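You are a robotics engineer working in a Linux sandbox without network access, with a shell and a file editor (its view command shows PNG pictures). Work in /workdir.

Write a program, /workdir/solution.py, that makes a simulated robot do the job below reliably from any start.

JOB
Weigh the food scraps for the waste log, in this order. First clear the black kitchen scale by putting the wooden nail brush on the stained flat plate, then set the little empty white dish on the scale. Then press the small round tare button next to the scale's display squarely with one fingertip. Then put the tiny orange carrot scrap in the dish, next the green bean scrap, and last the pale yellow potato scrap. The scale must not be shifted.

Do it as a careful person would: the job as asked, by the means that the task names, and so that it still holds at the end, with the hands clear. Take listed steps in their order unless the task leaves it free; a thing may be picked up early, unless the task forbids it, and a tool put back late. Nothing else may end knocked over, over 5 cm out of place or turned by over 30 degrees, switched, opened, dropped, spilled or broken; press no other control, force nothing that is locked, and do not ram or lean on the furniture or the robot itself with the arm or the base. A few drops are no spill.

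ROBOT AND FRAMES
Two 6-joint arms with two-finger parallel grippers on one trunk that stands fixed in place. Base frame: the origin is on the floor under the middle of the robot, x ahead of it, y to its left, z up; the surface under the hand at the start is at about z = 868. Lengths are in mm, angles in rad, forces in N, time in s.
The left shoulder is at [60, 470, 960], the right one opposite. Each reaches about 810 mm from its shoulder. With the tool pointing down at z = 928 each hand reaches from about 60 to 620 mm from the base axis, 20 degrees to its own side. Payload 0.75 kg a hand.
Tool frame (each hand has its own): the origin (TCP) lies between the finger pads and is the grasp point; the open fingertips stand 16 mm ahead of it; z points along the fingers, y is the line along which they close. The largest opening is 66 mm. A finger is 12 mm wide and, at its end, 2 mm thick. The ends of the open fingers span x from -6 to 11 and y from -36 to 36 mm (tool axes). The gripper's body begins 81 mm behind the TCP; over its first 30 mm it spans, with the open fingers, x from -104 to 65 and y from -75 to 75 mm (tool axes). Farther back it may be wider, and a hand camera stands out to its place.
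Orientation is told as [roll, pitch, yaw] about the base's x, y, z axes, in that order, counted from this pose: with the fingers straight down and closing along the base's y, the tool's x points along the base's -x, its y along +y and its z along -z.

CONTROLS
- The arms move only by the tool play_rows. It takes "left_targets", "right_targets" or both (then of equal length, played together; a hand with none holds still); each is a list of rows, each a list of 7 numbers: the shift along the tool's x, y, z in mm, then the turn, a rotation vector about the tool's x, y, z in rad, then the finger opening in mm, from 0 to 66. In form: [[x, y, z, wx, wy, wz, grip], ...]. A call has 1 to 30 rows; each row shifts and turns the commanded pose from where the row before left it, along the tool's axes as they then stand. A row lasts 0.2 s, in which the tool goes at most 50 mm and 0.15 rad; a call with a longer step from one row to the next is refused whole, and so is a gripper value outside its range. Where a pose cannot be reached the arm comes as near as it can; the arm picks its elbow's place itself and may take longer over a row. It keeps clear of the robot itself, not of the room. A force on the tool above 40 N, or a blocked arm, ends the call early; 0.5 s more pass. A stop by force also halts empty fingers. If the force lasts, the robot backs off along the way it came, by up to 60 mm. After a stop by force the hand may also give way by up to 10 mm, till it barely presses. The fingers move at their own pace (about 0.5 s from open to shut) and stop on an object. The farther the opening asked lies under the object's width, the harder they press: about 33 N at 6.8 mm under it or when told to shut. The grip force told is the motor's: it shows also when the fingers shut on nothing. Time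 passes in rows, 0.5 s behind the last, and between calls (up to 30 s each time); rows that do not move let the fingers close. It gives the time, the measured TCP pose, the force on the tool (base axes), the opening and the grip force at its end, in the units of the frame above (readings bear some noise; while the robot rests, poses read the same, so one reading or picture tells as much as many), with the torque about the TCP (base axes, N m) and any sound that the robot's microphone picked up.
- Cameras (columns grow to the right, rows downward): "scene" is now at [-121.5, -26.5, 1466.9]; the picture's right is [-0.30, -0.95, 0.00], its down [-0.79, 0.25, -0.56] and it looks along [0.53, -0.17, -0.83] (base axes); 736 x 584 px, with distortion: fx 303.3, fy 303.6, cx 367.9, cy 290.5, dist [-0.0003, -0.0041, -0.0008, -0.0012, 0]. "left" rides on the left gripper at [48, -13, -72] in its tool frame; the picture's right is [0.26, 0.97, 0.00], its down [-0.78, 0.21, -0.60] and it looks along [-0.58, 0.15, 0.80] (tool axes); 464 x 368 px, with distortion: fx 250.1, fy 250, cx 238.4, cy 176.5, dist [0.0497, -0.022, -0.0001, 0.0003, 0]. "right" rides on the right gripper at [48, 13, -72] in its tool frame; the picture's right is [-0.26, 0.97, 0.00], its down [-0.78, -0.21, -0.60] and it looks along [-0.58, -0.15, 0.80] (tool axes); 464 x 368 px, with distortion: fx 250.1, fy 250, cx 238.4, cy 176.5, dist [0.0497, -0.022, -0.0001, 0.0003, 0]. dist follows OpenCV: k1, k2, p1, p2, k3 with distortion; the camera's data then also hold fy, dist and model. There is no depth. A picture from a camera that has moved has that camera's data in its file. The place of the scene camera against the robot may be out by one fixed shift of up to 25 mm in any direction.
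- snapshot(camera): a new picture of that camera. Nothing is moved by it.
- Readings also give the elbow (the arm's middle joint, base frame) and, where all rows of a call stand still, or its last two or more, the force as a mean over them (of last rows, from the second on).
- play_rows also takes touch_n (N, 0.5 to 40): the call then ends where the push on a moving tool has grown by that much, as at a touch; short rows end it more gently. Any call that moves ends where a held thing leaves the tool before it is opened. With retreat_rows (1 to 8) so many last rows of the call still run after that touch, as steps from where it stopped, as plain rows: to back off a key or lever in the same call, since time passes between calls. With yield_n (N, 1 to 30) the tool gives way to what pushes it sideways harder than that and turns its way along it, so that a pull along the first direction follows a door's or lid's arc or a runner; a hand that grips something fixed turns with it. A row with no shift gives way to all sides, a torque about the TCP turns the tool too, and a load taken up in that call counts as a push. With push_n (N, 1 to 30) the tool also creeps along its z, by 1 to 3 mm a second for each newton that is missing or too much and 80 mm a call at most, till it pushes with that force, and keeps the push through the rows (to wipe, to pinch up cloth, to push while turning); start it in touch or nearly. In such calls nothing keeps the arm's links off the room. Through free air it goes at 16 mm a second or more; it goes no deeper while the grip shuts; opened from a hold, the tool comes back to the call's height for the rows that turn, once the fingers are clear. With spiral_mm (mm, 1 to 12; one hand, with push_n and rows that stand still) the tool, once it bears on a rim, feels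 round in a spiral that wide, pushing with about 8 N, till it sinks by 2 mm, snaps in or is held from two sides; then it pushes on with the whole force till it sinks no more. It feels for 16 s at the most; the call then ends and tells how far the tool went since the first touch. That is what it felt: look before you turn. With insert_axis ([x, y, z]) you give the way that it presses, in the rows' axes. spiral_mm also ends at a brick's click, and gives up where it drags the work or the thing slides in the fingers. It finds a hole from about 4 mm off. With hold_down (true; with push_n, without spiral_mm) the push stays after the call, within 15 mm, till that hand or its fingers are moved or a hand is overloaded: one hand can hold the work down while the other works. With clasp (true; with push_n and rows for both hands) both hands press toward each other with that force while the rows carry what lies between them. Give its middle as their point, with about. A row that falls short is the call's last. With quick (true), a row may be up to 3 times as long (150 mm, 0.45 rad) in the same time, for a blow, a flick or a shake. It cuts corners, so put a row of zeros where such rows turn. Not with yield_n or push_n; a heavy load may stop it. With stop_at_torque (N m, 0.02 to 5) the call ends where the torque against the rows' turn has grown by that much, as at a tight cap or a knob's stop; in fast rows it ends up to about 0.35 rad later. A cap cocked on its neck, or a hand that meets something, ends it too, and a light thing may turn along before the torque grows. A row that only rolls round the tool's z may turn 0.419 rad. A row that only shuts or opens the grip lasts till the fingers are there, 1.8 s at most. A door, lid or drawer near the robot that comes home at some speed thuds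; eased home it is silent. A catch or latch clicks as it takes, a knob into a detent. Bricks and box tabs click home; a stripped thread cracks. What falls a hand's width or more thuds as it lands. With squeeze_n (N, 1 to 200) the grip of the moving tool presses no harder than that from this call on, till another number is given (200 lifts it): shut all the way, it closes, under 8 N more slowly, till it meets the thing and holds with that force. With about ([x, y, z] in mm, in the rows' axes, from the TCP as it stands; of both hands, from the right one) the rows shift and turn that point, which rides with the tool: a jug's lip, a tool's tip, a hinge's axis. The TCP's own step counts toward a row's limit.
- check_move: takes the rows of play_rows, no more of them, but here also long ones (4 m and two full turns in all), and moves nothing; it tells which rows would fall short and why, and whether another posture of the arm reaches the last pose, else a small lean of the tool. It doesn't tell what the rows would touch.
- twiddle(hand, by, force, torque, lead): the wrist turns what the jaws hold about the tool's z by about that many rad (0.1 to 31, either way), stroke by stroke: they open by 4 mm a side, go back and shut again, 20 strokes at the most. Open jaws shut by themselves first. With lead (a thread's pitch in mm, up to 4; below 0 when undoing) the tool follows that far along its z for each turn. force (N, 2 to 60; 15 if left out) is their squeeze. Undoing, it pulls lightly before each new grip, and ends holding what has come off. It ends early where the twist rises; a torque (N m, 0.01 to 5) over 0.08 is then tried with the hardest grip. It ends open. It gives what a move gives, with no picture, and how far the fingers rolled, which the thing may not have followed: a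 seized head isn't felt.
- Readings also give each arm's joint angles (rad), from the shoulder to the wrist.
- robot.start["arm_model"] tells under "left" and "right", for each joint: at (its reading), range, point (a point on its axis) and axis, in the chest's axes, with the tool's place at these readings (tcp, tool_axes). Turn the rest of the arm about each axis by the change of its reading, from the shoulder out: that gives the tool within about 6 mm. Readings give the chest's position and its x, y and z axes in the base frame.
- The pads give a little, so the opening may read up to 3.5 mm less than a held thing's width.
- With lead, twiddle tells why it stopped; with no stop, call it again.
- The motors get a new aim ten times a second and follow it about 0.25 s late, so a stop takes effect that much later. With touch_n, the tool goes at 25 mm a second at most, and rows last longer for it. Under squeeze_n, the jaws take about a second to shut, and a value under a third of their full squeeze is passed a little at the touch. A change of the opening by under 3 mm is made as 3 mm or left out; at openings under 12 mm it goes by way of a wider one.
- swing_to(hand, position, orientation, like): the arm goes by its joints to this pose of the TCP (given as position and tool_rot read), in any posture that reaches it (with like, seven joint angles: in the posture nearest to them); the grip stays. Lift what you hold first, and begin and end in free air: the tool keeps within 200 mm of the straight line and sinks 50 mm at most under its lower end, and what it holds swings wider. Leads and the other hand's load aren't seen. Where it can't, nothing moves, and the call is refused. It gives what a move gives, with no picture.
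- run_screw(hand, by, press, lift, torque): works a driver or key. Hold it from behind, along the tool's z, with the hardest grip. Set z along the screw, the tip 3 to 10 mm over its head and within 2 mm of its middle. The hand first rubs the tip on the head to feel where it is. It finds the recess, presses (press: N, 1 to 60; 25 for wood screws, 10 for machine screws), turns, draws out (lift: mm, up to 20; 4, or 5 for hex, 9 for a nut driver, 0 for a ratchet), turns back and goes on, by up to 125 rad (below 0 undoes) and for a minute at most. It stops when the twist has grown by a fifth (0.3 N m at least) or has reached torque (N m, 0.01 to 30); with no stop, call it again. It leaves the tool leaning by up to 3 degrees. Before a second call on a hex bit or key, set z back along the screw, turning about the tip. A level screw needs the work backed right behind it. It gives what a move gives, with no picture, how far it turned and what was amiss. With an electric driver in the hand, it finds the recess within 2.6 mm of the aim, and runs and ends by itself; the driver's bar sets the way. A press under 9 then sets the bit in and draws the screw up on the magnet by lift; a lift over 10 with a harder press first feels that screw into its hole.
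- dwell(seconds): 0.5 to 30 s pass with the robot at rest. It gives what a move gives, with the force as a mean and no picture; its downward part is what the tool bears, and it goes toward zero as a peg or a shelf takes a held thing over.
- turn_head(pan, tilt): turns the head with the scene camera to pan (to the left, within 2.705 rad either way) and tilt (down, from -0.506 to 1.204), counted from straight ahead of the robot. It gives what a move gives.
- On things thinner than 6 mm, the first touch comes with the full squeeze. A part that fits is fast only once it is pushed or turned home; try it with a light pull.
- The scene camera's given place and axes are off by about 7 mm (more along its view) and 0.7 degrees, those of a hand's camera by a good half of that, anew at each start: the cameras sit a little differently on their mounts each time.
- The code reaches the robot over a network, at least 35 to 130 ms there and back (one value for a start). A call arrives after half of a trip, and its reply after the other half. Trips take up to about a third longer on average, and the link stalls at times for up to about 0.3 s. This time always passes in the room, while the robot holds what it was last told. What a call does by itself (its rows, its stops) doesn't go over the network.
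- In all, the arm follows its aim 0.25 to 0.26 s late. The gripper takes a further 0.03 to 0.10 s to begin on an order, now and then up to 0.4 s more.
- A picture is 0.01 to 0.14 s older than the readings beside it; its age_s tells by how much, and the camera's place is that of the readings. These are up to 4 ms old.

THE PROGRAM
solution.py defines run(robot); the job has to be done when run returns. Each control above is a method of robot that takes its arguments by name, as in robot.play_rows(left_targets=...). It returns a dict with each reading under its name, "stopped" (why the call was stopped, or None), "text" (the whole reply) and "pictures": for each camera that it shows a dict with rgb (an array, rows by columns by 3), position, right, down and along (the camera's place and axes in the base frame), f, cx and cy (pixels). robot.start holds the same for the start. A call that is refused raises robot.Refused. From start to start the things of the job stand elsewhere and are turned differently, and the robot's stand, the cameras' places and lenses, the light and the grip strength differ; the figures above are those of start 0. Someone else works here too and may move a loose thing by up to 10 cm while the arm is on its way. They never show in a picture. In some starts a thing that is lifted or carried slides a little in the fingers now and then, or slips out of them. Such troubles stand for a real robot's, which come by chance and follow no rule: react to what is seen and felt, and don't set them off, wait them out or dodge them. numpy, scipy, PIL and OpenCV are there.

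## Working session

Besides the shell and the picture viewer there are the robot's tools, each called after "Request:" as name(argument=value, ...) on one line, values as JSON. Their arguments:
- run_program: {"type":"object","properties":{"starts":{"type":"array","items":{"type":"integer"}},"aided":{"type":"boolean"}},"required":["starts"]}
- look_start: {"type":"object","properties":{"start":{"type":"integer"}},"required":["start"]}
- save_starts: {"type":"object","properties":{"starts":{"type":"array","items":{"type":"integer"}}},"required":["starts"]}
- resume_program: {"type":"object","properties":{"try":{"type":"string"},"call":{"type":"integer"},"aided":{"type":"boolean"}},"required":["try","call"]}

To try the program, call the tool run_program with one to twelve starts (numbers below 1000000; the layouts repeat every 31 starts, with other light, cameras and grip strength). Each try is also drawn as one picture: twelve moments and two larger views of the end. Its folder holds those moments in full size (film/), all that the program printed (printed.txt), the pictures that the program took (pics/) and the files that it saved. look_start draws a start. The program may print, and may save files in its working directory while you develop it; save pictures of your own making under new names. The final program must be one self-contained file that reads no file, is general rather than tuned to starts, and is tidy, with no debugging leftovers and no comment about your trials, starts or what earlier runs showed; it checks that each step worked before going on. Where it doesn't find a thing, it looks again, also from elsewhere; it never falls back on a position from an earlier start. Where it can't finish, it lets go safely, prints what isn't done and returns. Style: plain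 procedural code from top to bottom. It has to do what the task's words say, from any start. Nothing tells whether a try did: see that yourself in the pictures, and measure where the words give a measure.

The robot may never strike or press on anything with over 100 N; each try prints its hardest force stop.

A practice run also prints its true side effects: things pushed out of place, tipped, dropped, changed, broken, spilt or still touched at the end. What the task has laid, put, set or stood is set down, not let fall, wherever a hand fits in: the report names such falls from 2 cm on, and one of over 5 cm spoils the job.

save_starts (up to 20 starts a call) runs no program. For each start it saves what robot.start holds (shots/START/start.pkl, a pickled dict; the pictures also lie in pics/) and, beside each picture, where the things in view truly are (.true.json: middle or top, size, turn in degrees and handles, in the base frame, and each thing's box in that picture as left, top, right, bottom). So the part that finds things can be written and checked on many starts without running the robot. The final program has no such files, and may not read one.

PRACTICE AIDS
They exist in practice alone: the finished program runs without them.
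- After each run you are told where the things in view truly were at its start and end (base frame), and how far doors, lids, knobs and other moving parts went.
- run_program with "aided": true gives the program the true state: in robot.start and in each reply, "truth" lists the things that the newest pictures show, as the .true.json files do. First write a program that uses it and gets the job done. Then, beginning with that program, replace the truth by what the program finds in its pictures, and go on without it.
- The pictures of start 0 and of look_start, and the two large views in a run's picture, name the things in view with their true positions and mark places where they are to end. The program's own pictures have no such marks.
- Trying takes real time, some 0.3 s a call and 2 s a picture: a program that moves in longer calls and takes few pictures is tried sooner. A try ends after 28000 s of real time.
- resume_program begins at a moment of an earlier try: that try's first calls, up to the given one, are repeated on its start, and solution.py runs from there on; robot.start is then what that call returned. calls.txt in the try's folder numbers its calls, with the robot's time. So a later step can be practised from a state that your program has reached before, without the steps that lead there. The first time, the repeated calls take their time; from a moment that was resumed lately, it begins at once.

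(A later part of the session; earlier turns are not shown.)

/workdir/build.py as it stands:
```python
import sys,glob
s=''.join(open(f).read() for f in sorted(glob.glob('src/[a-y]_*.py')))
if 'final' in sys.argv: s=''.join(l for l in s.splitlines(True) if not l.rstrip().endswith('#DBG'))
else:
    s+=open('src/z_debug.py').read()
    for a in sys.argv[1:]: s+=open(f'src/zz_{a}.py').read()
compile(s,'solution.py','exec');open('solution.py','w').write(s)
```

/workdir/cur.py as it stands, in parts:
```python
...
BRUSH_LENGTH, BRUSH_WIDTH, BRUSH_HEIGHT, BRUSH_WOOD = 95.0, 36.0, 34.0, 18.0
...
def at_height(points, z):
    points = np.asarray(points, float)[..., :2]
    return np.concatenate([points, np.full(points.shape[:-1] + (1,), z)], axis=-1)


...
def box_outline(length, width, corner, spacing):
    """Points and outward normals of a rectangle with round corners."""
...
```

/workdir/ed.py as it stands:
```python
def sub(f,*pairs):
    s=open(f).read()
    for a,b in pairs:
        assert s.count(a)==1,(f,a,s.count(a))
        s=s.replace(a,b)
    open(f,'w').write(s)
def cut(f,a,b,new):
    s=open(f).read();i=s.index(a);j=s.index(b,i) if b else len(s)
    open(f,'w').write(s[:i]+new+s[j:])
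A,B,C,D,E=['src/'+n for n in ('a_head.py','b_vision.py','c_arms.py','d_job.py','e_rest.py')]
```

Request:
run_program(starts=[3003,3001,3006,3007,3009,3002,3004], aided=true)

```text
start 3003: the program ran to its end; ended at 148 s after 69 calls; force stops 0; side effects: none; picture: runs/050_start3003/film.png
truly, at the start (base frame, mm): nail brush middle [300.0, 41.0, 903.0], turned -94.0 degrees; used plate middle [597.0, 110.0, 878.0], turned -60.0 degrees; tablet dish middle [311.0, 342.0, 883.0], turned -79.0 degrees; kitchen scale pan top [300.0, 41.0, 886.0], turned -94.0 degrees; kitchen scale tare button middle [193.0, -7.0, 887.0], slid to -0.0 (shut 0.0, open 2.0); carrot scrap middle [420.0, -186.0, 871.0], turned -108.0 degrees; bean scrap middle [421.0, -116.0, 871.0], turned 38.0 degrees; potato scrap middle [394.0, -76.0, 871.0], turned -152.0 degrees; kitchen scale middle [282.0, 42.0, 877.0], turned -94.0 degrees; dial middle [290.0, -216.0, 916.0], turned to 0.0 degrees (shut 0.0, open 355.0); kitchen timer middle [290.0, -216.0, 885.0], turned -90.0 degrees
truly, at the end (base frame, mm): nail brush middle [602.0, 98.0, 891.0], turned -35.0 degrees; used plate middle [600.0, 100.0, 878.0], turned -64.0 degrees; tablet dish middle [311.0, 342.0, 883.0], turned -79.0 degrees; kitchen scale pan top [300.0, 41.0, 886.0], turned -94.0 degrees; kitchen scale tare button middle [193.0, -7.0, 887.0], slid to -0.0 (shut 0.0, open 2.0); kitchen scale middle [282.0, 42.0, 877.0], turned -94.0 degrees; dial middle [290.0, -216.0, 916.0], turned to 0.0 degrees (shut 0.0, open 355.0); kitchen timer middle [290.0, -216.0, 885.0], turned -90.0 degrees
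truly, parts that move: kitchen scale tare button slides from 0 (shut) to 2 (open) mm: -0 at the start, -0 to -0 on the way, -0 at the end; dial turns from 0 (shut) to 355 (open) degrees: 0 at the start, 0 to 0 on the way, 0 at the end; top bench drawer unit drawer slides from 0 (shut) to 475 (open) mm: 0 at the start, 0 to 0 on the way, 0 at the end; second bench drawer unit drawer slides from 0 (shut) to 475 (open) mm: 0 at the start, 0 to 0 on the way, 0 at the end; red stop button slides from 0 (shut) to 4 (open) mm: -0 at the start, -0 to -0 on the way, -0 at the end; green wash button slides from 0 (shut) to 4 (open) mm: -0 at the start, -0 to -0 on the way, -0 at the end; belt switch turns from 0 (shut) to 50 (open) degrees: 0 at the start, 0 to 0 on the way, 0 at the end
Stopped: test ends. Not done: dish on the scale, tare, carrot scrap in the dish, bean scrap in the dish, potato scrap in the dish, last check.

start 3001: the program ran to its end; ended at 145 s after 82 calls; force stops 0; side effects: none; picture: runs/050_start3001/film.png
truly, at the start (base frame, mm): nail brush middle [395.0, -25.0, 903.0], turned -90.0 degrees; used plate middle [649.0, 67.0, 878.0], turned 67.0 degrees; tablet dish middle [400.0, 282.0, 883.0], turned 113.0 degrees; kitchen scale pan top [395.0, -25.0, 886.0], turned -90.0 degrees; kitchen scale tare button middle [291.0, -80.0, 887.0], slid to -0.0 (shut 0.0, open 2.0); carrot scrap middle [455.0, -277.0, 871.0], turned -160.0 degrees; bean scrap middle [427.0, -239.0, 871.0], turned -39.0 degrees; potato scrap middle [484.0, -200.0, 871.0], turned 79.0 degrees; kitchen scale middle [377.0, -25.0, 877.0], turned -90.0 degrees; dial middle [340.0, -294.0, 916.0], turned to 0.0 degrees (shut 0.0, open 355.0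); kitchen timer middle [340.0, -294.0, 885.0], turned -90.0 degrees
truly, at the end (base frame, mm): nail brush middle [641.0, 67.0, 891.0], turned -36.0 degrees; used plate middle [648.0, 68.0, 878.0], turned 71.0 degrees; tablet dish middle [400.0, 282.0, 883.0], turned 113.0 degrees; kitchen scale pan top [395.0, -25.0, 886.0], turned -90.0 degrees; kitchen scale tare button middle [291.0, -80.0, 887.0], slid to -0.0 (shut 0.0, open 2.0); carrot scrap middle [455.0, -277.0, 871.0], turned -160.0 degrees; bean scrap middle [427.0, -239.0, 871.0], turned -39.0 degrees; kitchen scale middle [377.0, -25.0, 877.0], turned -90.0 degrees; dial middle [340.0, -294.0, 916.0], turned to 0.0 degrees (shut 0.0, open 355.0); kitchen timer middle [340.0, -294.0, 885.0], turned -90.0 degrees
truly, parts that move: kitchen scale tare button slides from 0 (shut) to 2 (open) mm: -0 at the start, -0 to -0 on the way, -0 at the end; dial turns from 0 (shut) to 355 (open) degrees: 0 at the start, 0 to 0 on the way, 0 at the end; top bench drawer unit drawer slides from 0 (shut) to 475 (open) mm: 0 at the start, 0 to 0 on the way, 0 at the end; second bench drawer unit drawer slides from 0 (shut) to 475 (open) mm: 0 at the start, 0 to 0 on the way, 0 at the end; red stop button slides from 0 (shut) to 4 (open) mm: -0 at the start, -0 to -0 on the way, -0 at the end; green wash button slides from 0 (shut) to 4 (open) mm: -0 at the start, -0 to -0 on the way, -0 at the end; belt switch turns from 0 (shut) to 50 (open) degrees: 0 at the start, 0 to 0 on the way, 0 at the end
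Stopped: test ends. Not done: dish on the scale, tare, carrot scrap in the dish, bean scrap in the dish, potato scrap in the dish, last check.

start 3006: the program ran to its end; ended at 159 s after 80 calls; force stops 0; side effects: none; picture: runs/050_start3006/film.png
truly, at the start (base frame, mm): nail brush middle [320.0, -8.0, 903.0], turned -76.0 degrees; used plate middle [550.0, 23.0, 878.0], turned 3.0 degrees; tablet dish middle [325.0, 232.0, 883.0], turned 42.0 degrees; kitchen scale pan top [320.0, -8.0, 886.0], turned -76.0 degrees; kitchen scale tare button middle [232.0, -86.0, 887.0], slid to -0.0 (shut 0.0, open 2.0); carrot scrap middle [298.0, -179.0, 871.0], turned -161.0 degrees; bean scrap middle [464.0, -237.0, 871.0], turned 2.0 degrees; potato scrap middle [318.0, -142.0, 871.0], turned 85.0 degrees; kitchen scale middle [303.0, -12.0, 877.0], turned -76.0 degrees; dial middle [261.0, -280.0, 916.0], turned to 0.0 degrees (shut 0.0, open 355.0); kitchen timer middle [261.0, -280.0, 885.0], turned -90.0 degrees; top bench drawer unit drawer middle [468.0, 200.0, 744.0], slid to 0.0 (shut 0.0, open 475.0)
truly, at the end (base frame, mm): nail brush middle [555.0, 26.0, 891.0], turned -41.0 degrees; used plate middle [559.0, 26.0, 878.0], turned 5.0 degrees; tablet dish middle [325.0, 232.0, 883.0], turned 42.0 degrees; kitchen scale pan top [321.0, -8.0, 886.0], turned -76.0 degrees; kitchen scale tare button middle [232.0, -86.0, 887.0], slid to -0.0 (shut 0.0, open 2.0); carrot scrap middle [298.0, -179.0, 871.0], turned -161.0 degrees; kitchen scale middle [303.0, -12.0, 877.0], turned -76.0 degrees; dial middle [261.0, -280.0, 916.0], turned to 0.0 degrees (shut 0.0, open 355.0); kitchen timer middle [261.0, -280.0, 885.0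], turned -90.0 degrees
truly, parts that move: kitchen scale tare button slides from 0 (shut) to 2 (open) mm: -0 at the start, -0 to -0 on the way, -0 at the end; dial turns from 0 (shut) to 355 (open) degrees: 0 at the start, 0 to 0 on the way, 0 at the end; top bench drawer unit drawer slides from 0 (shut) to 475 (open) mm: 0 at the start, 0 to 0 on the way, 0 at the end; second bench drawer unit drawer slides from 0 (shut) to 475 (open) mm: 0 at the start, 0 to 0 on the way, 0 at the end; red stop button slides from 0 (shut) to 4 (open) mm: -0 at the start, -0 to -0 on the way, -0 at the end; green wash button slides from 0 (shut) to 4 (open) mm: -0 at the start, -0 to -0 on the way, -0 at the end; belt switch turns from 0 (shut) to 50 (open) degrees: 0 at the start, 0 to 0 on the way, 0 at the end
Stopped: test ends. Not done: dish on the scale, tare, carrot scrap in the dish, bean scrap in the dish, potato scrap in the dish, last check.

start 3007: the program ran to its end; ended at 107 s after 52 calls; force stops 0; side effects: none; picture: runs/050_start3007/film.png
truly, at the start (base frame, mm): nail brush middle [342.0, -137.0, 903.0], turned -86.0 degrees; used plate middle [640.0, -128.0, 878.0], turned 53.0 degrees; tablet dish middle [407.0, 52.0, 883.0], turned -166.0 degrees; kitchen scale pan top [342.0, -137.0, 886.0], turned -86.0 degrees; kitchen scale tare button middle [242.0, -199.0, 887.0], slid to -0.0 (shut 0.0, open 2.0); carrot scrap middle [324.0, -388.0, 871.0], turned 53.0 degrees; bean scrap middle [388.0, -303.0, 871.0], turned 76.0 degrees; potato scrap middle [405.0, -484.0, 871.0], turned 180.0 degrees; kitchen scale middle [324.0, -138.0, 877.0], turned -86.0 degrees; dial middle [290.0, -454.0, 916.0], turned to 0.0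 degrees (shut 0.0, open 355.0); kitchen timer middle [290.0, -454.0, 885.0], turned -90.0 degrees
truly, at the end (base frame, mm): nail brush middle [588.0, -146.0, 898.0], turned -115.0 degrees; used plate middle [640.0, -128.0, 878.0], turned 53.0 degrees; tablet dish middle [407.0, 52.0, 883.0], turned -166.0 degrees; kitchen scale pan top [342.0, -137.0, 886.0], turned -86.0 degrees; kitchen scale tare button middle [242.0, -199.0, 887.0], slid to -0.0 (shut 0.0, open 2.0); carrot scrap middle [324.0, -388.0, 871.0], turned 53.0 degrees; bean scrap middle [388.0, -303.0, 871.0], turned 76.0 degrees; potato scrap middle [405.0, -484.0, 871.0], turned 180.0 degrees; kitchen scale middle [324.0, -138.0, 877.0], turned -86.0 degrees; dial middle [290.0, -454.0, 916.0], turned to 0.0 degrees (shut 0.0, open 355.0); kitchen timer middle [290.0, -454.0, 885.0], turned -90.0 degrees
truly, parts that move: kitchen scale tare button slides from 0 (shut) to 2 (open) mm: -0 at the start, -0 to -0 on the way, -0 at the end; dial turns from 0 (shut) to 355 (open) degrees: 0 at the start, 0 to 0 on the way, 0 at the end; top bench drawer unit drawer slides from 0 (shut) to 475 (open) mm: 0 at the start, 0 to 0 on the way, 0 at the end; second bench drawer unit drawer slides from 0 (shut) to 475 (open) mm: 0 at the start, 0 to 0 on the way, 0 at the end; red stop button slides from 0 (shut) to 4 (open) mm: -0 at the start, -0 to -0 on the way, -0 at the end
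Stopped: test ends. Not done: dish on the scale, tare, carrot scrap in the dish, bean scrap in the dish, potato scrap in the dish, last check.

start 3009: the program ran to its end; ended at 154 s after 84 calls; force stops 0; side effects: none; picture: runs/050_start3009/film.png
truly, at the start (base frame, mm): nail brush middle [379.0, -49.0, 903.0], turned -101.0 degrees; used plate middle [645.0, -64.0, 878.0], turned -177.0 degrees; tablet dish middle [408.0, 195.0, 883.0], turned -35.0 degrees; kitchen scale pan top [379.0, -49.0, 886.0], turned -101.0 degrees; kitchen scale tare button middle [266.0, -82.0, 887.0], slid to -0.0 (shut 0.0, open 2.0); carrot scrap middle [393.0, -317.0, 871.0], turned -114.0 degrees; bean scrap middle [291.0, -293.0, 871.0], turned 118.0 degrees; potato scrap middle [448.0, -238.0, 871.0], turned -76.0 degrees; kitchen scale middle [361.0, -45.0, 877.0], turned -101.0 degrees; dial middle [290.0, -371.0, 916.0], turned to 0.0 degrees (shut 0.0, open 355.0); kitchen timer middle [290.0, -371.0, 885.0], turned -90.0 degrees; top bench drawer unit drawer middle [468.0, 150.0, 744.0], slid to 0.0 (shut 0.0, open 475.0)
truly, at the end (base frame, mm): nail brush middle [626.0, -71.0, 892.0], turned -143.0 degrees; used plate middle [648.0, -64.0, 878.0], turned -179.0 degrees; tablet dish middle [408.0, 195.0, 883.0], turned -35.0 degrees; kitchen scale pan top [379.0, -49.0, 886.0], turned -101.0 degrees; kitchen scale tare button middle [266.0, -82.0, 887.0], slid to -0.0 (shut 0.0, open 2.0); carrot scrap middle [393.0, -317.0, 871.0], turned -114.0 degrees; bean scrap middle [291.0, -293.0, 871.0], turned 118.0 degrees; potato scrap middle [448.0, -238.0, 871.0], turned -76.0 degrees; kitchen scale middle [361.0, -45.0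, 877.0], turned -101.0 degrees; dial middle [290.0, -371.0, 916.0], turned to 0.0 degrees (shut 0.0, open 355.0); kitchen timer middle [290.0, -371.0, 885.0], turned -90.0 degrees
truly, parts that move: kitchen scale tare button slides from 0 (shut) to 2 (open) mm: -0 at the start, -0 to -0 on the way, -0 at the end; dial turns from 0 (shut) to 355 (open) degrees: 0 at the start, 0 to 0 on the way, 0 at the end; top bench drawer unit drawer slides from 0 (shut) to 475 (open) mm: 0 at the start, 0 to 0 on the way, 0 at the end; second bench drawer unit drawer slides from 0 (shut) to 475 (open) mm: 0 at the start, 0 to 0 on the way, 0 at the end; red stop button slides from 0 (shut) to 4 (open) mm: -0 at the start, -0 to -0 on the way, -0 at the end; green wash button slides from 0 (shut) to 4 (open) mm: -0 at the start, -0 to -0 on the way, -0 at the end; belt switch turns from 0 (shut) to 50 (open) degrees: 0 at the start, 0 to 0 on the way, 0 at the end
Stopped: test ends. Not done: dish on the scale, tare, carrot scrap in the dish, bean scrap in the dish, potato scrap in the dish, last check.

start 3002: the program ran to its end; ended at 173 s after 101 calls; force stops 0; side effects: none; picture: runs/050_start3002/film.png
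truly, at the start (base frame, mm): nail brush middle [398.0, 209.0, 903.0], turned -90.0 degrees; used plate middle [632.0, 244.0, 878.0], turned -94.0 degrees; tablet dish middle [398.0, 389.0, 883.0], turned -13.0 degrees; kitchen scale pan top [398.0, 209.0, 886.0], turned -90.0 degrees; kitchen scale tare button middle [294.0, 154.0, 887.0], slid to -0.0 (shut 0.0, open 2.0); carrot scrap middle [378.0, 101.0, 871.0], turned 131.0 degrees; bean scrap middle [447.0, -83.0, 871.0], turned 39.0 degrees; potato scrap middle [454.0, -26.0, 871.0], turned 154.0 degrees; kitchen scale middle [380.0, 209.0, 877.0], turned -90.0 degrees
truly, at the end (base frame, mm): nail brush middle [627.0, 239.0, 892.0], turned -21.0 degrees; used plate middle [631.0, 233.0, 878.0], turned -104.0 degrees; tablet dish middle [398.0, 389.0, 883.0], turned -13.0 degrees; kitchen scale pan top [397.0, 210.0, 886.0], turned -91.0 degrees; kitchen scale tare button middle [292.0, 156.0, 887.0], slid to -0.0 (shut 0.0, open 2.0); carrot scrap middle [378.0, 101.0, 871.0], turned 131.0 degrees; kitchen scale middle [379.0, 210.0, 877.0], turned -91.0 degrees
truly, parts that move: kitchen scale tare button slides from 0 (shut) to 2 (open) mm: -0 at the start, -0 to -0 on the way, -0 at the end; top bench drawer unit drawer slides from 0 (shut) to 475 (open) mm: 0 at the start, 0 to 0 on the way, 0 at the end; second bench drawer unit drawer slides from 0 (shut) to 475 (open) mm: 0 at the start, 0 to 0 on the way, 0 at the end; red stop button slides from 0 (shut) to 4 (open) mm: -0 at the start, -0 to -0 on the way, -0 at the end; green wash button slides from 0 (shut) to 4 (open) mm: -0 at the start, -0 to -0 on the way, -0 at the end; belt switch turns from 0 (shut) to 50 (open) degrees: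 0 at the start, 0 to 0 on the way, 0 at the end; main switch turns from 0 (shut) to 90 (open) degrees: 0 at the start, 0 to 0 on the way, 0 at the end; dial turns from 0 (shut) to 355 (open) degrees: 0 at the start, 0 to 0 on the way, 0 at the end
Stopped: test ends. Not done: dish on the scale, tare, carrot scrap in the dish, bean scrap in the dish, potato scrap in the dish, last check.

start 3004: the program ran to its end; ended at 153 s after 81 calls; force stops 0; side effects: none; picture: runs/050_start3004/film.png
truly, at the start (base frame, mm): nail brush middle [348.0, 79.0, 903.0], turned -90.0 degrees; used plate middle [615.0, 94.0, 878.0], turned 179.0 degrees; tablet dish middle [369.0, 253.0, 883.0], turned 82.0 degrees; kitchen scale pan top [348.0, 79.0, 886.0], turned -90.0 degrees; kitchen scale tare button middle [244.0, 24.0, 887.0], slid to -0.0 (shut 0.0, open 2.0); carrot scrap middle [294.0, -127.0, 871.0], turned 83.0 degrees; bean scrap middle [382.0, -83.0, 871.0], turned -11.0 degrees; potato scrap middle [378.0, -250.0, 871.0], turned 7.0 degrees; kitchen scale middle [330.0, 79.0, 877.0], turned -90.0 degrees; dial middle [290.0, -201.0, 916.0], turned to 0.0 degrees (shut 0.0, open 355.0); kitchen timer middle [290.0, -201.0, 885.0], turned -90.0 degrees; top bench drawer unit drawer middle [468.0, 200.0, 744.0], slid to 0.0 (shut 0.0, open 475.0)
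truly, at the end (base frame, mm): nail brush middle [609.0, 95.0, 891.0], turned -34.0 degrees; used plate middle [615.0, 94.0, 878.0], turned 180.0 degrees; tablet dish middle [369.0, 253.0, 883.0], turned 82.0 degrees; kitchen scale pan top [348.0, 79.0, 886.0], turned -90.0 degrees; kitchen scale tare button middle [244.0, 24.0, 887.0], slid to -0.0 (shut 0.0, open 2.0); carrot scrap middle [294.0, -127.0, 871.0], turned 83.0 degrees; potato scrap middle [378.0, -250.0, 871.0], turned 7.0 degrees; kitchen scale middle [330.0, 79.0, 877.0], turned -90.0 degrees; dial middle [290.0, -201.0, 916.0], turned to 0.0 degrees (shut 0.0, open 355.0); kitchen timer middle [290.0, -201.0, 885.0], turned -90.0 degrees
truly, parts that move: kitchen scale tare button slides from 0 (shut) to 2 (open) mm: -0 at the start, -0 to -0 on the way, -0 at the end; dial turns from 0 (shut) to 355 (open) degrees: 0 at the start, 0 to 0 on the way, 0 at the end; top bench drawer unit drawer slides from 0 (shut) to 475 (open) mm: 0 at the start, 0 to 0 on the way, 0 at the end; second bench drawer unit drawer slides from 0 (shut) to 475 (open) mm: 0 at the start, 0 to 0 on the way, 0 at the end; red stop button slides from 0 (shut) to 4 (open) mm: -0 at the start, -0 to -0 on the way, -0 at the end; green wash button slides from 0 (shut) to 4 (open) mm: -0 at the start, -0 to -0 on the way, -0 at the end; belt switch turns from 0 (shut) to 50 (open) degrees: 0 at the start, 0 to 0 on the way, 0 at the end; main switch turns from 0 (shut) to 90 (open) degrees: 0 at the start, 0 to 0 on the way, 0 at the end
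Stopped: test ends. Not done: dish on the scale, tare, carrot scrap in the dish, bean scrap in the dish, potato scrap in the dish, last check.
```

```bash
cd /workdir; for s in 3007 3002 3006; do echo == $s; grep -E "INJECT|EDGE|apart|brush grip|touch|brush plan" runs/050_start$s/log.txt | cut -c1-130 | head -28; done; for s in 3001 3003 3004 3009; do grep -o "'nail brush': ([^)]*)" runs/050_start$s/log.txt; done
```

```text
== 3007
0 #16 34s tie EDGE truth [342.0, -137.0, 903.0] tilt 0 z [886.0, 920.0] True 0.96 
0 #16 34s plate e[3.3 0.6] brush e[ 8.5 -0.6] apart 293.01 True 0.96 
0 #16 34s brush plan right [95.2 35. ] 4 11.28 
0 #23 48s brush grip 35.10 [ 1.5 -0.7 -1. ] 
0 #26 52s INJECT 0 11.93 
0 #32 64s tie EDGE truth [479.0, -137.0, 885.0] tilt 77 z [864.0, 907.0] False 0.89 
0 #34 70s plate e[4.9 0.3] brush e[11.6  0.1] apart 154.66 False 0.83 
0 #34 70s brush plan right [88.5 35. ] 4 10.07 
0 #39 80s brush grip 33.10 [2.8 0.5 1.5] 
0 #42 86s INJECT 1 89.74 
0 #48 96s tie EDGE truth [588.0, -146.0, 898.0] tilt 171 z [873.0, 923.0] False 0.81 
0 #50 102s plate e[1.4 0.1] brush e[ 8.  -0.1] apart 48.92 False 0.82 
== 3002
0 #21 40s tie EDGE truth [398.0, 209.0, 903.0] tilt 0 z [886.0, 920.0] True 0.94 
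0 #21 40s plate e[-8.  -3.2] brush e[-2.1 -2.9] apart 230.69 True 0.94 
0 #21 40s brush plan left [-88.9  15. ] 4 4.94 
0 #28 53s brush grip 35.10 [-0.1 -0.3  0.1] 
0 #30 58s INJECT 0 6.63 
0 #36 67s tie EDGE truth [509.0, 224.0, 890.0] tilt 49 z [865.0, 915.0] False 0.92 
0 #38 73s plate e[-5.5 -3.5] brush e[ 6.6 -0.3] apart 112.15 False 0.94 
0 #38 73s brush plan left [-89.5  15. ] 4 2.62 
0 #43 83s brush grip 44.60 [-1.3 -2.2  2.9] 
0 #49 94s tie EDGE truth [507.0, 222.0, 887.0] tilt 8 z [867.0, 906.0] True 0.87 
0 #49 94s plate e[-5.2 -3.6] brush e[ 2.2 -1.7] apart 118.35 True 0.87 
0 #49 94s brush plan left [-87.1  15. ] 4 3.15 
0 #56 107s brush grip 36.20 [-0.7 -0.7 -1.4] 
0 #58 112s INJECT 1 92.13 
0 #64 122s tie EDGE truth [510.0, 212.0, 886.0] tilt 90 z [868.0, 904.0] False 0.80 
0 #66 127s plate e[-6.7 -3.7] brush e[-1.6 -0.6] apart 117.26 False 0.90 
0 #66 127s brush plan left [-91.8  15. ] 4 5.87 
0 #71 137s brush grip 33.10 [0.4 0.3 2.9] 
0 #92 160s touch left at 911.7 in 922.85 888.85 steps [ 1.1  1.4  0.9  1.2  1.   0.8  0.3 -0.1] trail 6.13 push 13.60 5.40 
0 #100 171s tie EDGE truth [627.0, 239.0, 892.0] tilt 90 z [874.0, 910.0] True 0.89 
0 #100 171s plate e[-8.4 -4.2] brush e[ -7.3 -10.5] apart 2.91 True 0.89 
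== 3006
0 #16 40s tie EDGE truth [320.0, -8.0, 903.0] tilt 0 z [886.0, 920.0] True 0.95 
0 #16 40s plate e[-4.4 -1.2] brush e[-4.4 -2.2] apart 232.12 True 0.95 
0 #16 40s brush plan left [-76.7  30. ] 4 4.98 
0 #23 52s brush grip 35.00 [ 0.6 -1.7  1.1] 
0 #25 57s INJECT 0 2.49 
0 #31 69s tie EDGE truth [434.0, -1.0, 892.0] tilt 40 z [867.0, 917.0] False 0.90 
0 #33 76s plate e[-1.8 -1.1] brush e[10.5 -2.9] apart 106.81 False 0.88 
0 #33 76s brush plan left [-78.9  30. ] 4 3.19 
0 #38 84s brush grip 37.60 [ 0.5 -5.6  6.3] 
0 #40 88s INJECT 1 91.49 
0 #46 100s tie EDGE truth [439.0, -9.0, 891.0] tilt 147 z [867.0, 915.0] False 0.82 
0 #48 107s plate e[-3.3 -1.1] brush e[-3.8 -1.6] apart 125.66 False 0.91 
0 #48 107s brush plan left [-77.  35.] 4 16.29 
0 #54 117s brush grip 27.10 [ 2.4 -1.8  5.4] 
0 #68 133s touch left at 919.6 in 925.42 891.42 steps [ 0.9  1.2  1.1  4.   0.2  0.8  0.1 -0.1] trail 8.88 push 8.20 3.50 
0 #76 146s tie EDGE truth [555.0, 26.0, 891.0] tilt 180 z [874.0, 908.0] False 0.79 
0 #78 153s plate e[-3.9 -1.3] brush e[1.6 0.6] apart 2.39 False 0.82 
'nail brush': ([641.0, 67.0, 891.0], 0)
'nail brush': ([602.0, 98.0, 891.0], 180)
'nail brush': ([609.0, 95.0, 891.0], 180)
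'nail brush': ([626.0, -71.0, 892.0], 90)
```

```bash
cd /workdir; python3 build.py final; cp solution.py cur.py; cp solution.py final_v6.py; rm -rf src_old8; cp -r src src_old8; python3 /tmp/unused.py; awk 'length>120' solution.py; grep -nE "DBG|log\(|keep\(|TRUE|truth|open\(" solution.py; wc -l solution.py; diff final_v5.py solution.py
```

```text
unused top ['run']
unused attrs set()
1587 solution.py
110d109
< BRUSH = make_shape(box_outline(BRUSH_LENGTH, BRUSH_WIDTH, 11, 40), BRUSH_HEIGHT, -1)
113c112,116
< 
---
> # The corners of the brush's wooden back and of its bristles, counted from the middle of the wood.
> BRUSH_BACK, BRUSH_BRISTLES = (
>     np.vstack([at_height(box_outline(BRUSH_LENGTH, BRUSH_WIDTH, 11, 40)[0] * scale, BRUSH_WOOD / 2 - depth)
>                for scale, depth in rings])
>     for rings in ((([0.95, 0.86], 0), (1, 4), (1, BRUSH_WOOD)), ((0.82, BRUSH_WOOD), (0.85, BRUSH_HEIGHT))))
354,360c357,384
< def brush_silhouette(view, place, yaw, foot):
<     """The corners of the brush's wooden back as the view would show it."""
<     top = foot + BRUSH_HEIGHT
<     block = [at_height(place + spin(BRUSH.points * scale, yaw), z)
<              for scale, z in (([0.95, 0.86], top), (1, top - 4), (1, top - BRUSH_WOOD))]
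<     corners = project(view, np.vstack(block))
<     return corners[cv2.convexHull(corners.astype(np.float32), returnPoints=False)[:, 0]]
---
> def convex_hull(pixels):
>     return pixels[cv2.convexHull(pixels.astype(np.float32), returnPoints=False)[:, 0]]
> 
> 
> def beyond_hull(hull, pixels):
>     edges = np.roll(hull, -1, axis=0) - hull
>     normals = np.c_[edges[:, 1], -edges[:, 0]] / (np.linalg.norm(edges, axis=1, keepdims=True) + 1e-9)
>     return (pixels @ normals.T - (hull * normals).sum(axis=1)).max(axis=1)
> 
> 
> def fit_brush(view, patch, foot, roll):
>     """Fits the brush, rolled so far about its length, to a wood-coloured patch; None if they do not match."""
>     back, bristles = (part @ turn([roll, 0, 0]).T for part in (BRUSH_BACK, BRUSH_BRISTLES))
>     level = foot - min(back[:, 2].min(), bristles[:, 2].min())
>     border = patch_border(patch)
>     _, sides, angle = cv2.minAreaRect(on_plane(view, border, level).astype(np.float32))
>     place, yaw = on_plane(view, border.mean(axis=0), level), np.radians(angle + 90 * (sides[1] > sides[0]))
>     pixel = np.linalg.norm(at_height(place, level) - view.position) / view.focal[0]
>     border = border[in_sight(SimpleNamespace(free=cv2.erode(view.free, np.ones((3, 3)))), border)
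>                     & (beyond_hull(convex_hull(border), border) > -3)]
>     if not 55 < max(sides) < 400 or len(border) < 30:
>         return None
> 
>     def silhouette(part, v):
>         return convex_hull(project(view, part @ turn((yaw + v[3]) * UP).T + at_height(place, level) + v[:3]))
> 
>     def misses(v):
>         return np.r_[beyond_hull(silhouette(back, v), border) * pixel, [v[2]] * (4 if roll == 0 else 60)]
361a386,395
>     best = least_squares(misses, np.zeros(4), loss="soft_l1", x_scale=[8, 8, 8, 0.2], max_nfev=40).x
>     hulls = [np.round(silhouette(part, best)).astype(np.int32) for part in (back, bristles)]
>     wood, behind_bristles = (cv2.fillConvexPoly(np.zeros(patch.shape, np.uint8), hull, 1) > 0 for hull in hulls)
>     bristles_first = (view.position - at_height(place, level)) @ turn(yaw * UP) @ bristles.mean(axis=0) > 0
>     weight = (view.free > 0) * (1 - 0.8 * bristles_first * behind_bristles)
>     overlap = weight[wood & patch].sum() / weight[wood | patch].sum()
>     if overlap < 0.62 or (wood & patch).sum() < 0.4 * cv2.contourArea(hulls[0]) or abs(best[2]) > 22:
>         return None
>     return SimpleNamespace(place=place + best[:2], yaw=yaw + best[3], foot=max(foot + best[2], COUNTER_Z - 7),
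>                            overlap=overlap, upright=roll == 0)
363,365c397,399
< def find_brush(view, foot_at, middle, span):
<     """Fits the brush's wooden back to the wood-coloured patches; foot_at gives what it would lie on."""
<     clear = SimpleNamespace(free=cv2.erode(view.free, np.ones((3, 3))))
---
> 
> def find_brush(view, foot_at, middle, span, rolls):
>     """The brush within span of the middle, lying at one of these rolls, or None; foot_at gives what it would lie on."""
368,391c402,406
<         border = patch_border(patch)
<         foot = foot_at(on_plane(view, border.mean(axis=0), SCALE_TOP + BRUSH_HEIGHT))
<         level = foot + BRUSH_HEIGHT - BRUSH_WOOD / 2
<         _, sides, angle = cv2.minAreaRect(on_plane(view, border, level).astype(np.float32))
<         place = on_plane(view, border.mean(axis=0), level)
<         border = border[in_sight(clear, border)]
<         if (np.abs(place - middle) > span).any() or not 55 < max(sides) < 400 or len(border) < 30:
<             continue
<         pixel = np.linalg.norm(at_height(place, level) - view.position) / view.focal[0]
< 
<         def misses(v):
<             hull = brush_silhouette(view, v[:2], v[2], foot + v[3])
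<             edges = np.roll(hull, -1, axis=0) - hull
<             normals = np.c_[edges[:, 1], -edges[:, 0]] / (np.linalg.norm(edges, axis=1, keepdims=True) + 1e-9)
<             return np.r_[(border @ normals.T - (hull * normals).sum(axis=1)).max(axis=1) * pixel, [v[3]] * 4]
< 
<         yaw = np.radians(angle) + (np.pi / 2 if sides[1] > sides[0] else 0)
<         best = least_squares(misses, [*place, yaw, 0], loss="soft_l1", x_scale=[1, 1, 0.03, 1], max_nfev=40).x
<         hull = np.round(brush_silhouette(view, best[:2], best[2], foot + best[3])).astype(np.int32)
<         body = cv2.fillConvexPoly(np.zeros(patch.shape, np.uint8), hull, 1) > 0
<         overlap = (body & patch).sum() / ((body & (view.free > 0)) | patch).sum()
<         if overlap > 0.62 and (body & patch).sum() > 0.45 * cv2.contourArea(hull):
<             fits.append(SimpleNamespace(place=best[:2], yaw=best[2], foot=foot + best[3], overlap=overlap))
<     return max(fits, key=lambda fit: fit.overlap, default=None)
---
>         place = on_plane(view, patch_border(patch).mean(axis=0), SCALE_TOP + BRUSH_WOOD)
>         if (np.abs(place - middle) < span).all():
>             fits += [fit_brush(view, patch, foot_at(place), roll) for roll in rolls]
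>     return max(filter(None, fits), key=lambda fit: fit.overlap + 0.06 * (fit.upright and fit.overlap > 0.8),
>                default=None)
921,922c936,939
< def spot_brush(job, view, middle=WORK_MIDDLE, span=WORK_SPAN):
<     return find_brush(view, lambda place: foot_at(job, place), middle, span)
---
> def spot_brush(job, view, middle, span):
>     """The brush. It stands on its bristles, but may have toppled once it has been handled."""
>     rolls = np.arange(8) * np.pi / 4 if job.brush_handled else [0.0]
>     return find_brush(view, lambda place: foot_at(job, place), middle, span, rolls)
1025c1042
<         seen = spot_brush(job, hand_view(arm), brush.place, 60)
---
>         seen = spot_brush(job, hand_view(arm), brush.place, 60) if brush.upright else brush
1029a1047,1048
>         if brush.foot < SCALE_TOP - 8 and clearance(job, position, axes, hand_points(OPEN), [plate_post(job)]) < 3:
>             position += 8 * UP
1034c1053
<     return BRUSH_WIDTH - 8 < arm.width < BRUSH_WIDTH + 6
---
>     return BRUSH_WOOD - 4 < arm.width < BRUSH_WIDTH + 6
1052a1072,1084
> def locate_brush(job, near):
>     """Searches for the brush. A toppled one is hard to place from afar or end on, so it is sighted from above."""
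>     middle = (job.scale.place + job.plate.place) / 2
>     brush = search(job, lambda view: spot_brush(job, view, middle, 260), "brush", near)
>     if not brush.upright:
>         arm = nearest_arm(job, job.plate.place)
>         make_room(job, arm)
>         view = look_from(arm, brush.place, 150, 60, outward(arm, brush.place), 0.3)
>         brush = spot_brush(job, view, brush.place, 70) or brush
>         brush.upright = False
>     return brush
> 
> 
1053a1086
>     left_at = None
1056c1089
<         brush = search(job, lambda view: spot_brush(job, view), "brush")
---
>         brush = locate_brush(job, left_at)
1064a1098
>         job.brush_handled, left_at = True, tool_pose(plan.arm)[0][:2]
1534c1568
<                           scene_shift=np.zeros(3), scale=None, plate=None, dish=None, timer=None)
---
>                           scene_shift=np.zeros(3), scale=None, plate=None, dish=None, timer=None, brush_handled=False)
```

```bash
cd /workdir; sed -n 105,122p solution.py; python3 -m pyflakes solution.py 2>&1 | head; python3 -m pycodestyle --max-line-length=120 solution.py 2>&1 | head
```

```text
SCALE = make_shape(box_outline(SCALE_LENGTH, SCALE_WIDTH, 20, 6), SCALE_TOP - COUNTER_Z, 1, wall=14.0)
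DISH = make_shape(circle_outline(DISH_RADIUS), DISH_HEIGHT, -1)
PLATE = make_shape(circle_outline(PLATE_RADIUS), PLATE_HEIGHT, -1)
DISPLAY = make_shape(box_outline(*DISPLAY_SIZE, 0.5, 2), 0.0, -1)

# The corners of the brush's wooden back and of its bristles, counted from the middle of the wood.
BRUSH_BACK, BRUSH_BRISTLES = (
    np.vstack([at_height(box_outline(BRUSH_LENGTH, BRUSH_WIDTH, 11, 40)[0] * scale, BRUSH_WOOD / 2 - depth)
               for scale, depth in rings])
    for rings in ((([0.95, 0.86], 0), (1, 4), (1, BRUSH_WOOD)), ((0.82, BRUSH_WOOD), (0.85, BRUSH_HEIGHT))))
# ---------------------------------------------------------------- pictures

def camera_pose(picture):
    axes = np.c_[picture["right"], picture["down"], picture["along"]]
    return np.array(picture["position"], float), Rotation.from_matrix(axes).as_matrix()
python3.13: No module named pyflakes
python3.13: No module named pycodestyle
```

```bash
cd /workdir; cat > /tmp/e14.py <<'EOF'
from ed import *
cut(A,"# The corners of the brush's wooden back",None,'''# The corners of the brush's wooden back and of its bristles, counted from the middle of the wood.
BRUSH_OUTLINE = box_outline(BRUSH_LENGTH, BRUSH_WIDTH, 11, 40)[0]
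BRUSH_BACK = np.vstack([at_height(BRUSH_OUTLINE * [0.95, 0.86], BRUSH_WOOD / 2),
                        at_height(BRUSH_OUTLINE, BRUSH_WOOD / 2 - 4),
                        at_height(BRUSH_OUTLINE, -BRUSH_WOOD / 2)])
BRUSH_BRISTLES = np.vstack([at_height(BRUSH_OUTLINE * 0.82, -BRUSH_WOOD / 2),
                            at_height(BRUSH_OUTLINE * 0.85, BRUSH_WOOD / 2 - BRUSH_HEIGHT)])


''')
EOF
PYTHONPATH=.:$PYTHONPATH python3 /tmp/e14.py; python3 build.py final; python3 -c "
import solution as a, final_v6 as b, numpy as np
print(np.abs(a.BRUSH_BACK-b.BRUSH_BACK).max(), np.abs(a.BRUSH_BRISTLES-b.BRUSH_BRISTLES).max())"; sed -n 110,125p solution.py; grep -n -B3 '^# ------' solution.py | grep -vE '^--' | awk '{print}' | head -70; cp solution.py cur.py; cp solution.py final_v6.py; rm -rf src_old8 __pycache__; cp -r src src_old8
```

```text
0.0 0.0
DISPLAY = make_shape(box_outline(*DISPLAY_SIZE, 0.5, 2), 0.0, -1)

# The corners of the brush's wooden back and of its bristles, counted from the middle of the wood.
BRUSH_OUTLINE = box_outline(BRUSH_LENGTH, BRUSH_WIDTH, 11, 40)[0]
BRUSH_BACK = np.vstack([at_height(BRUSH_OUTLINE * [0.95, 0.86], BRUSH_WOOD / 2),
                        at_height(BRUSH_OUTLINE, BRUSH_WOOD / 2 - 4),
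                        at_height(BRUSH_OUTLINE, -BRUSH_WOOD / 2)])
BRUSH_BRISTLES = np.vstack([at_height(BRUSH_OUTLINE * 0.82, -BRUSH_WOOD / 2),
                            at_height(BRUSH_OUTLINE * 0.85, BRUSH_WOOD / 2 - BRUSH_HEIGHT)])


# ---------------------------------------------------------------- pictures

def camera_pose(picture):
    axes = np.c_[picture["right"], picture["down"], picture["along"]]
    return np.array(picture["position"], float), Rotation.from_matrix(axes).as_matrix()
40-    """A step cannot be finished."""
41-
42-
43:# ---------------------------------------------------------------- geometry
118-                            at_height(BRUSH_OUTLINE * 0.85, BRUSH_WOOD / 2 - BRUSH_HEIGHT)])
119-
120-
121:# ---------------------------------------------------------------- pictures
204-    return found, normals, distinct & in_sight(view, pixels) & in_sight(view, found)
205-
206-
207:# ---------------------------------------------------------------- the fingers in a hand's picture
252-    view.free[cv2.dilate(covered, np.ones((7, 7), np.uint8)) > 0] = 0
253-
254-
255:# ---------------------------------------------------------------- outlines: scale, dish and plate
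319-    return best if best.share > share and best.quality > 0.55 else None
320-
321-
322:# ---------------------------------------------------------------- colours: brush, timer and scraps
449-    return sorted(scraps, key=lambda scrap: -scrap.strength)
450-
451-
452:# ---------------------------------------------------------------- the tare button and the display
479-    return step * np.ptp(np.nonzero(ink > 0.45 * ink.max())[0])
480-
481-
482:# ---------------------------------------------------------------- the arms
766-    return view
767-
768-
769:# ---------------------------------------------------------------- the map of the counter
960-                 if scrap.kind == kind and all(distance(scrap.place, place) > 8 for place in mistaken)), None)
961-
962-
963:# ---------------------------------------------------------------- room for the hand
1003-    return job.dish.place, DISH_RADIUS, job.dish.foot + DISH_HEIGHT
1004-
1005-
1006:# ---------------------------------------------------------------- the brush goes on the plate
1103-        let_go(plan.arm, OPEN, 60.0)
1104-
1105-
1106:# ---------------------------------------------------------------- the dish goes on the scale
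1246-        slide_dish(job, bearing(back), np.linalg.norm(back) - 5)
1247-
1248-
1249:# ---------------------------------------------------------------- the tare button
1300-    raise Trouble("the display does not show zero")
1301-
1302-
1303:# ---------------------------------------------------------------- the scraps go in the dish
1536-    centre_dish(job)
1537-
1538-
1539:# ---------------------------------------------------------------- the whole job
```

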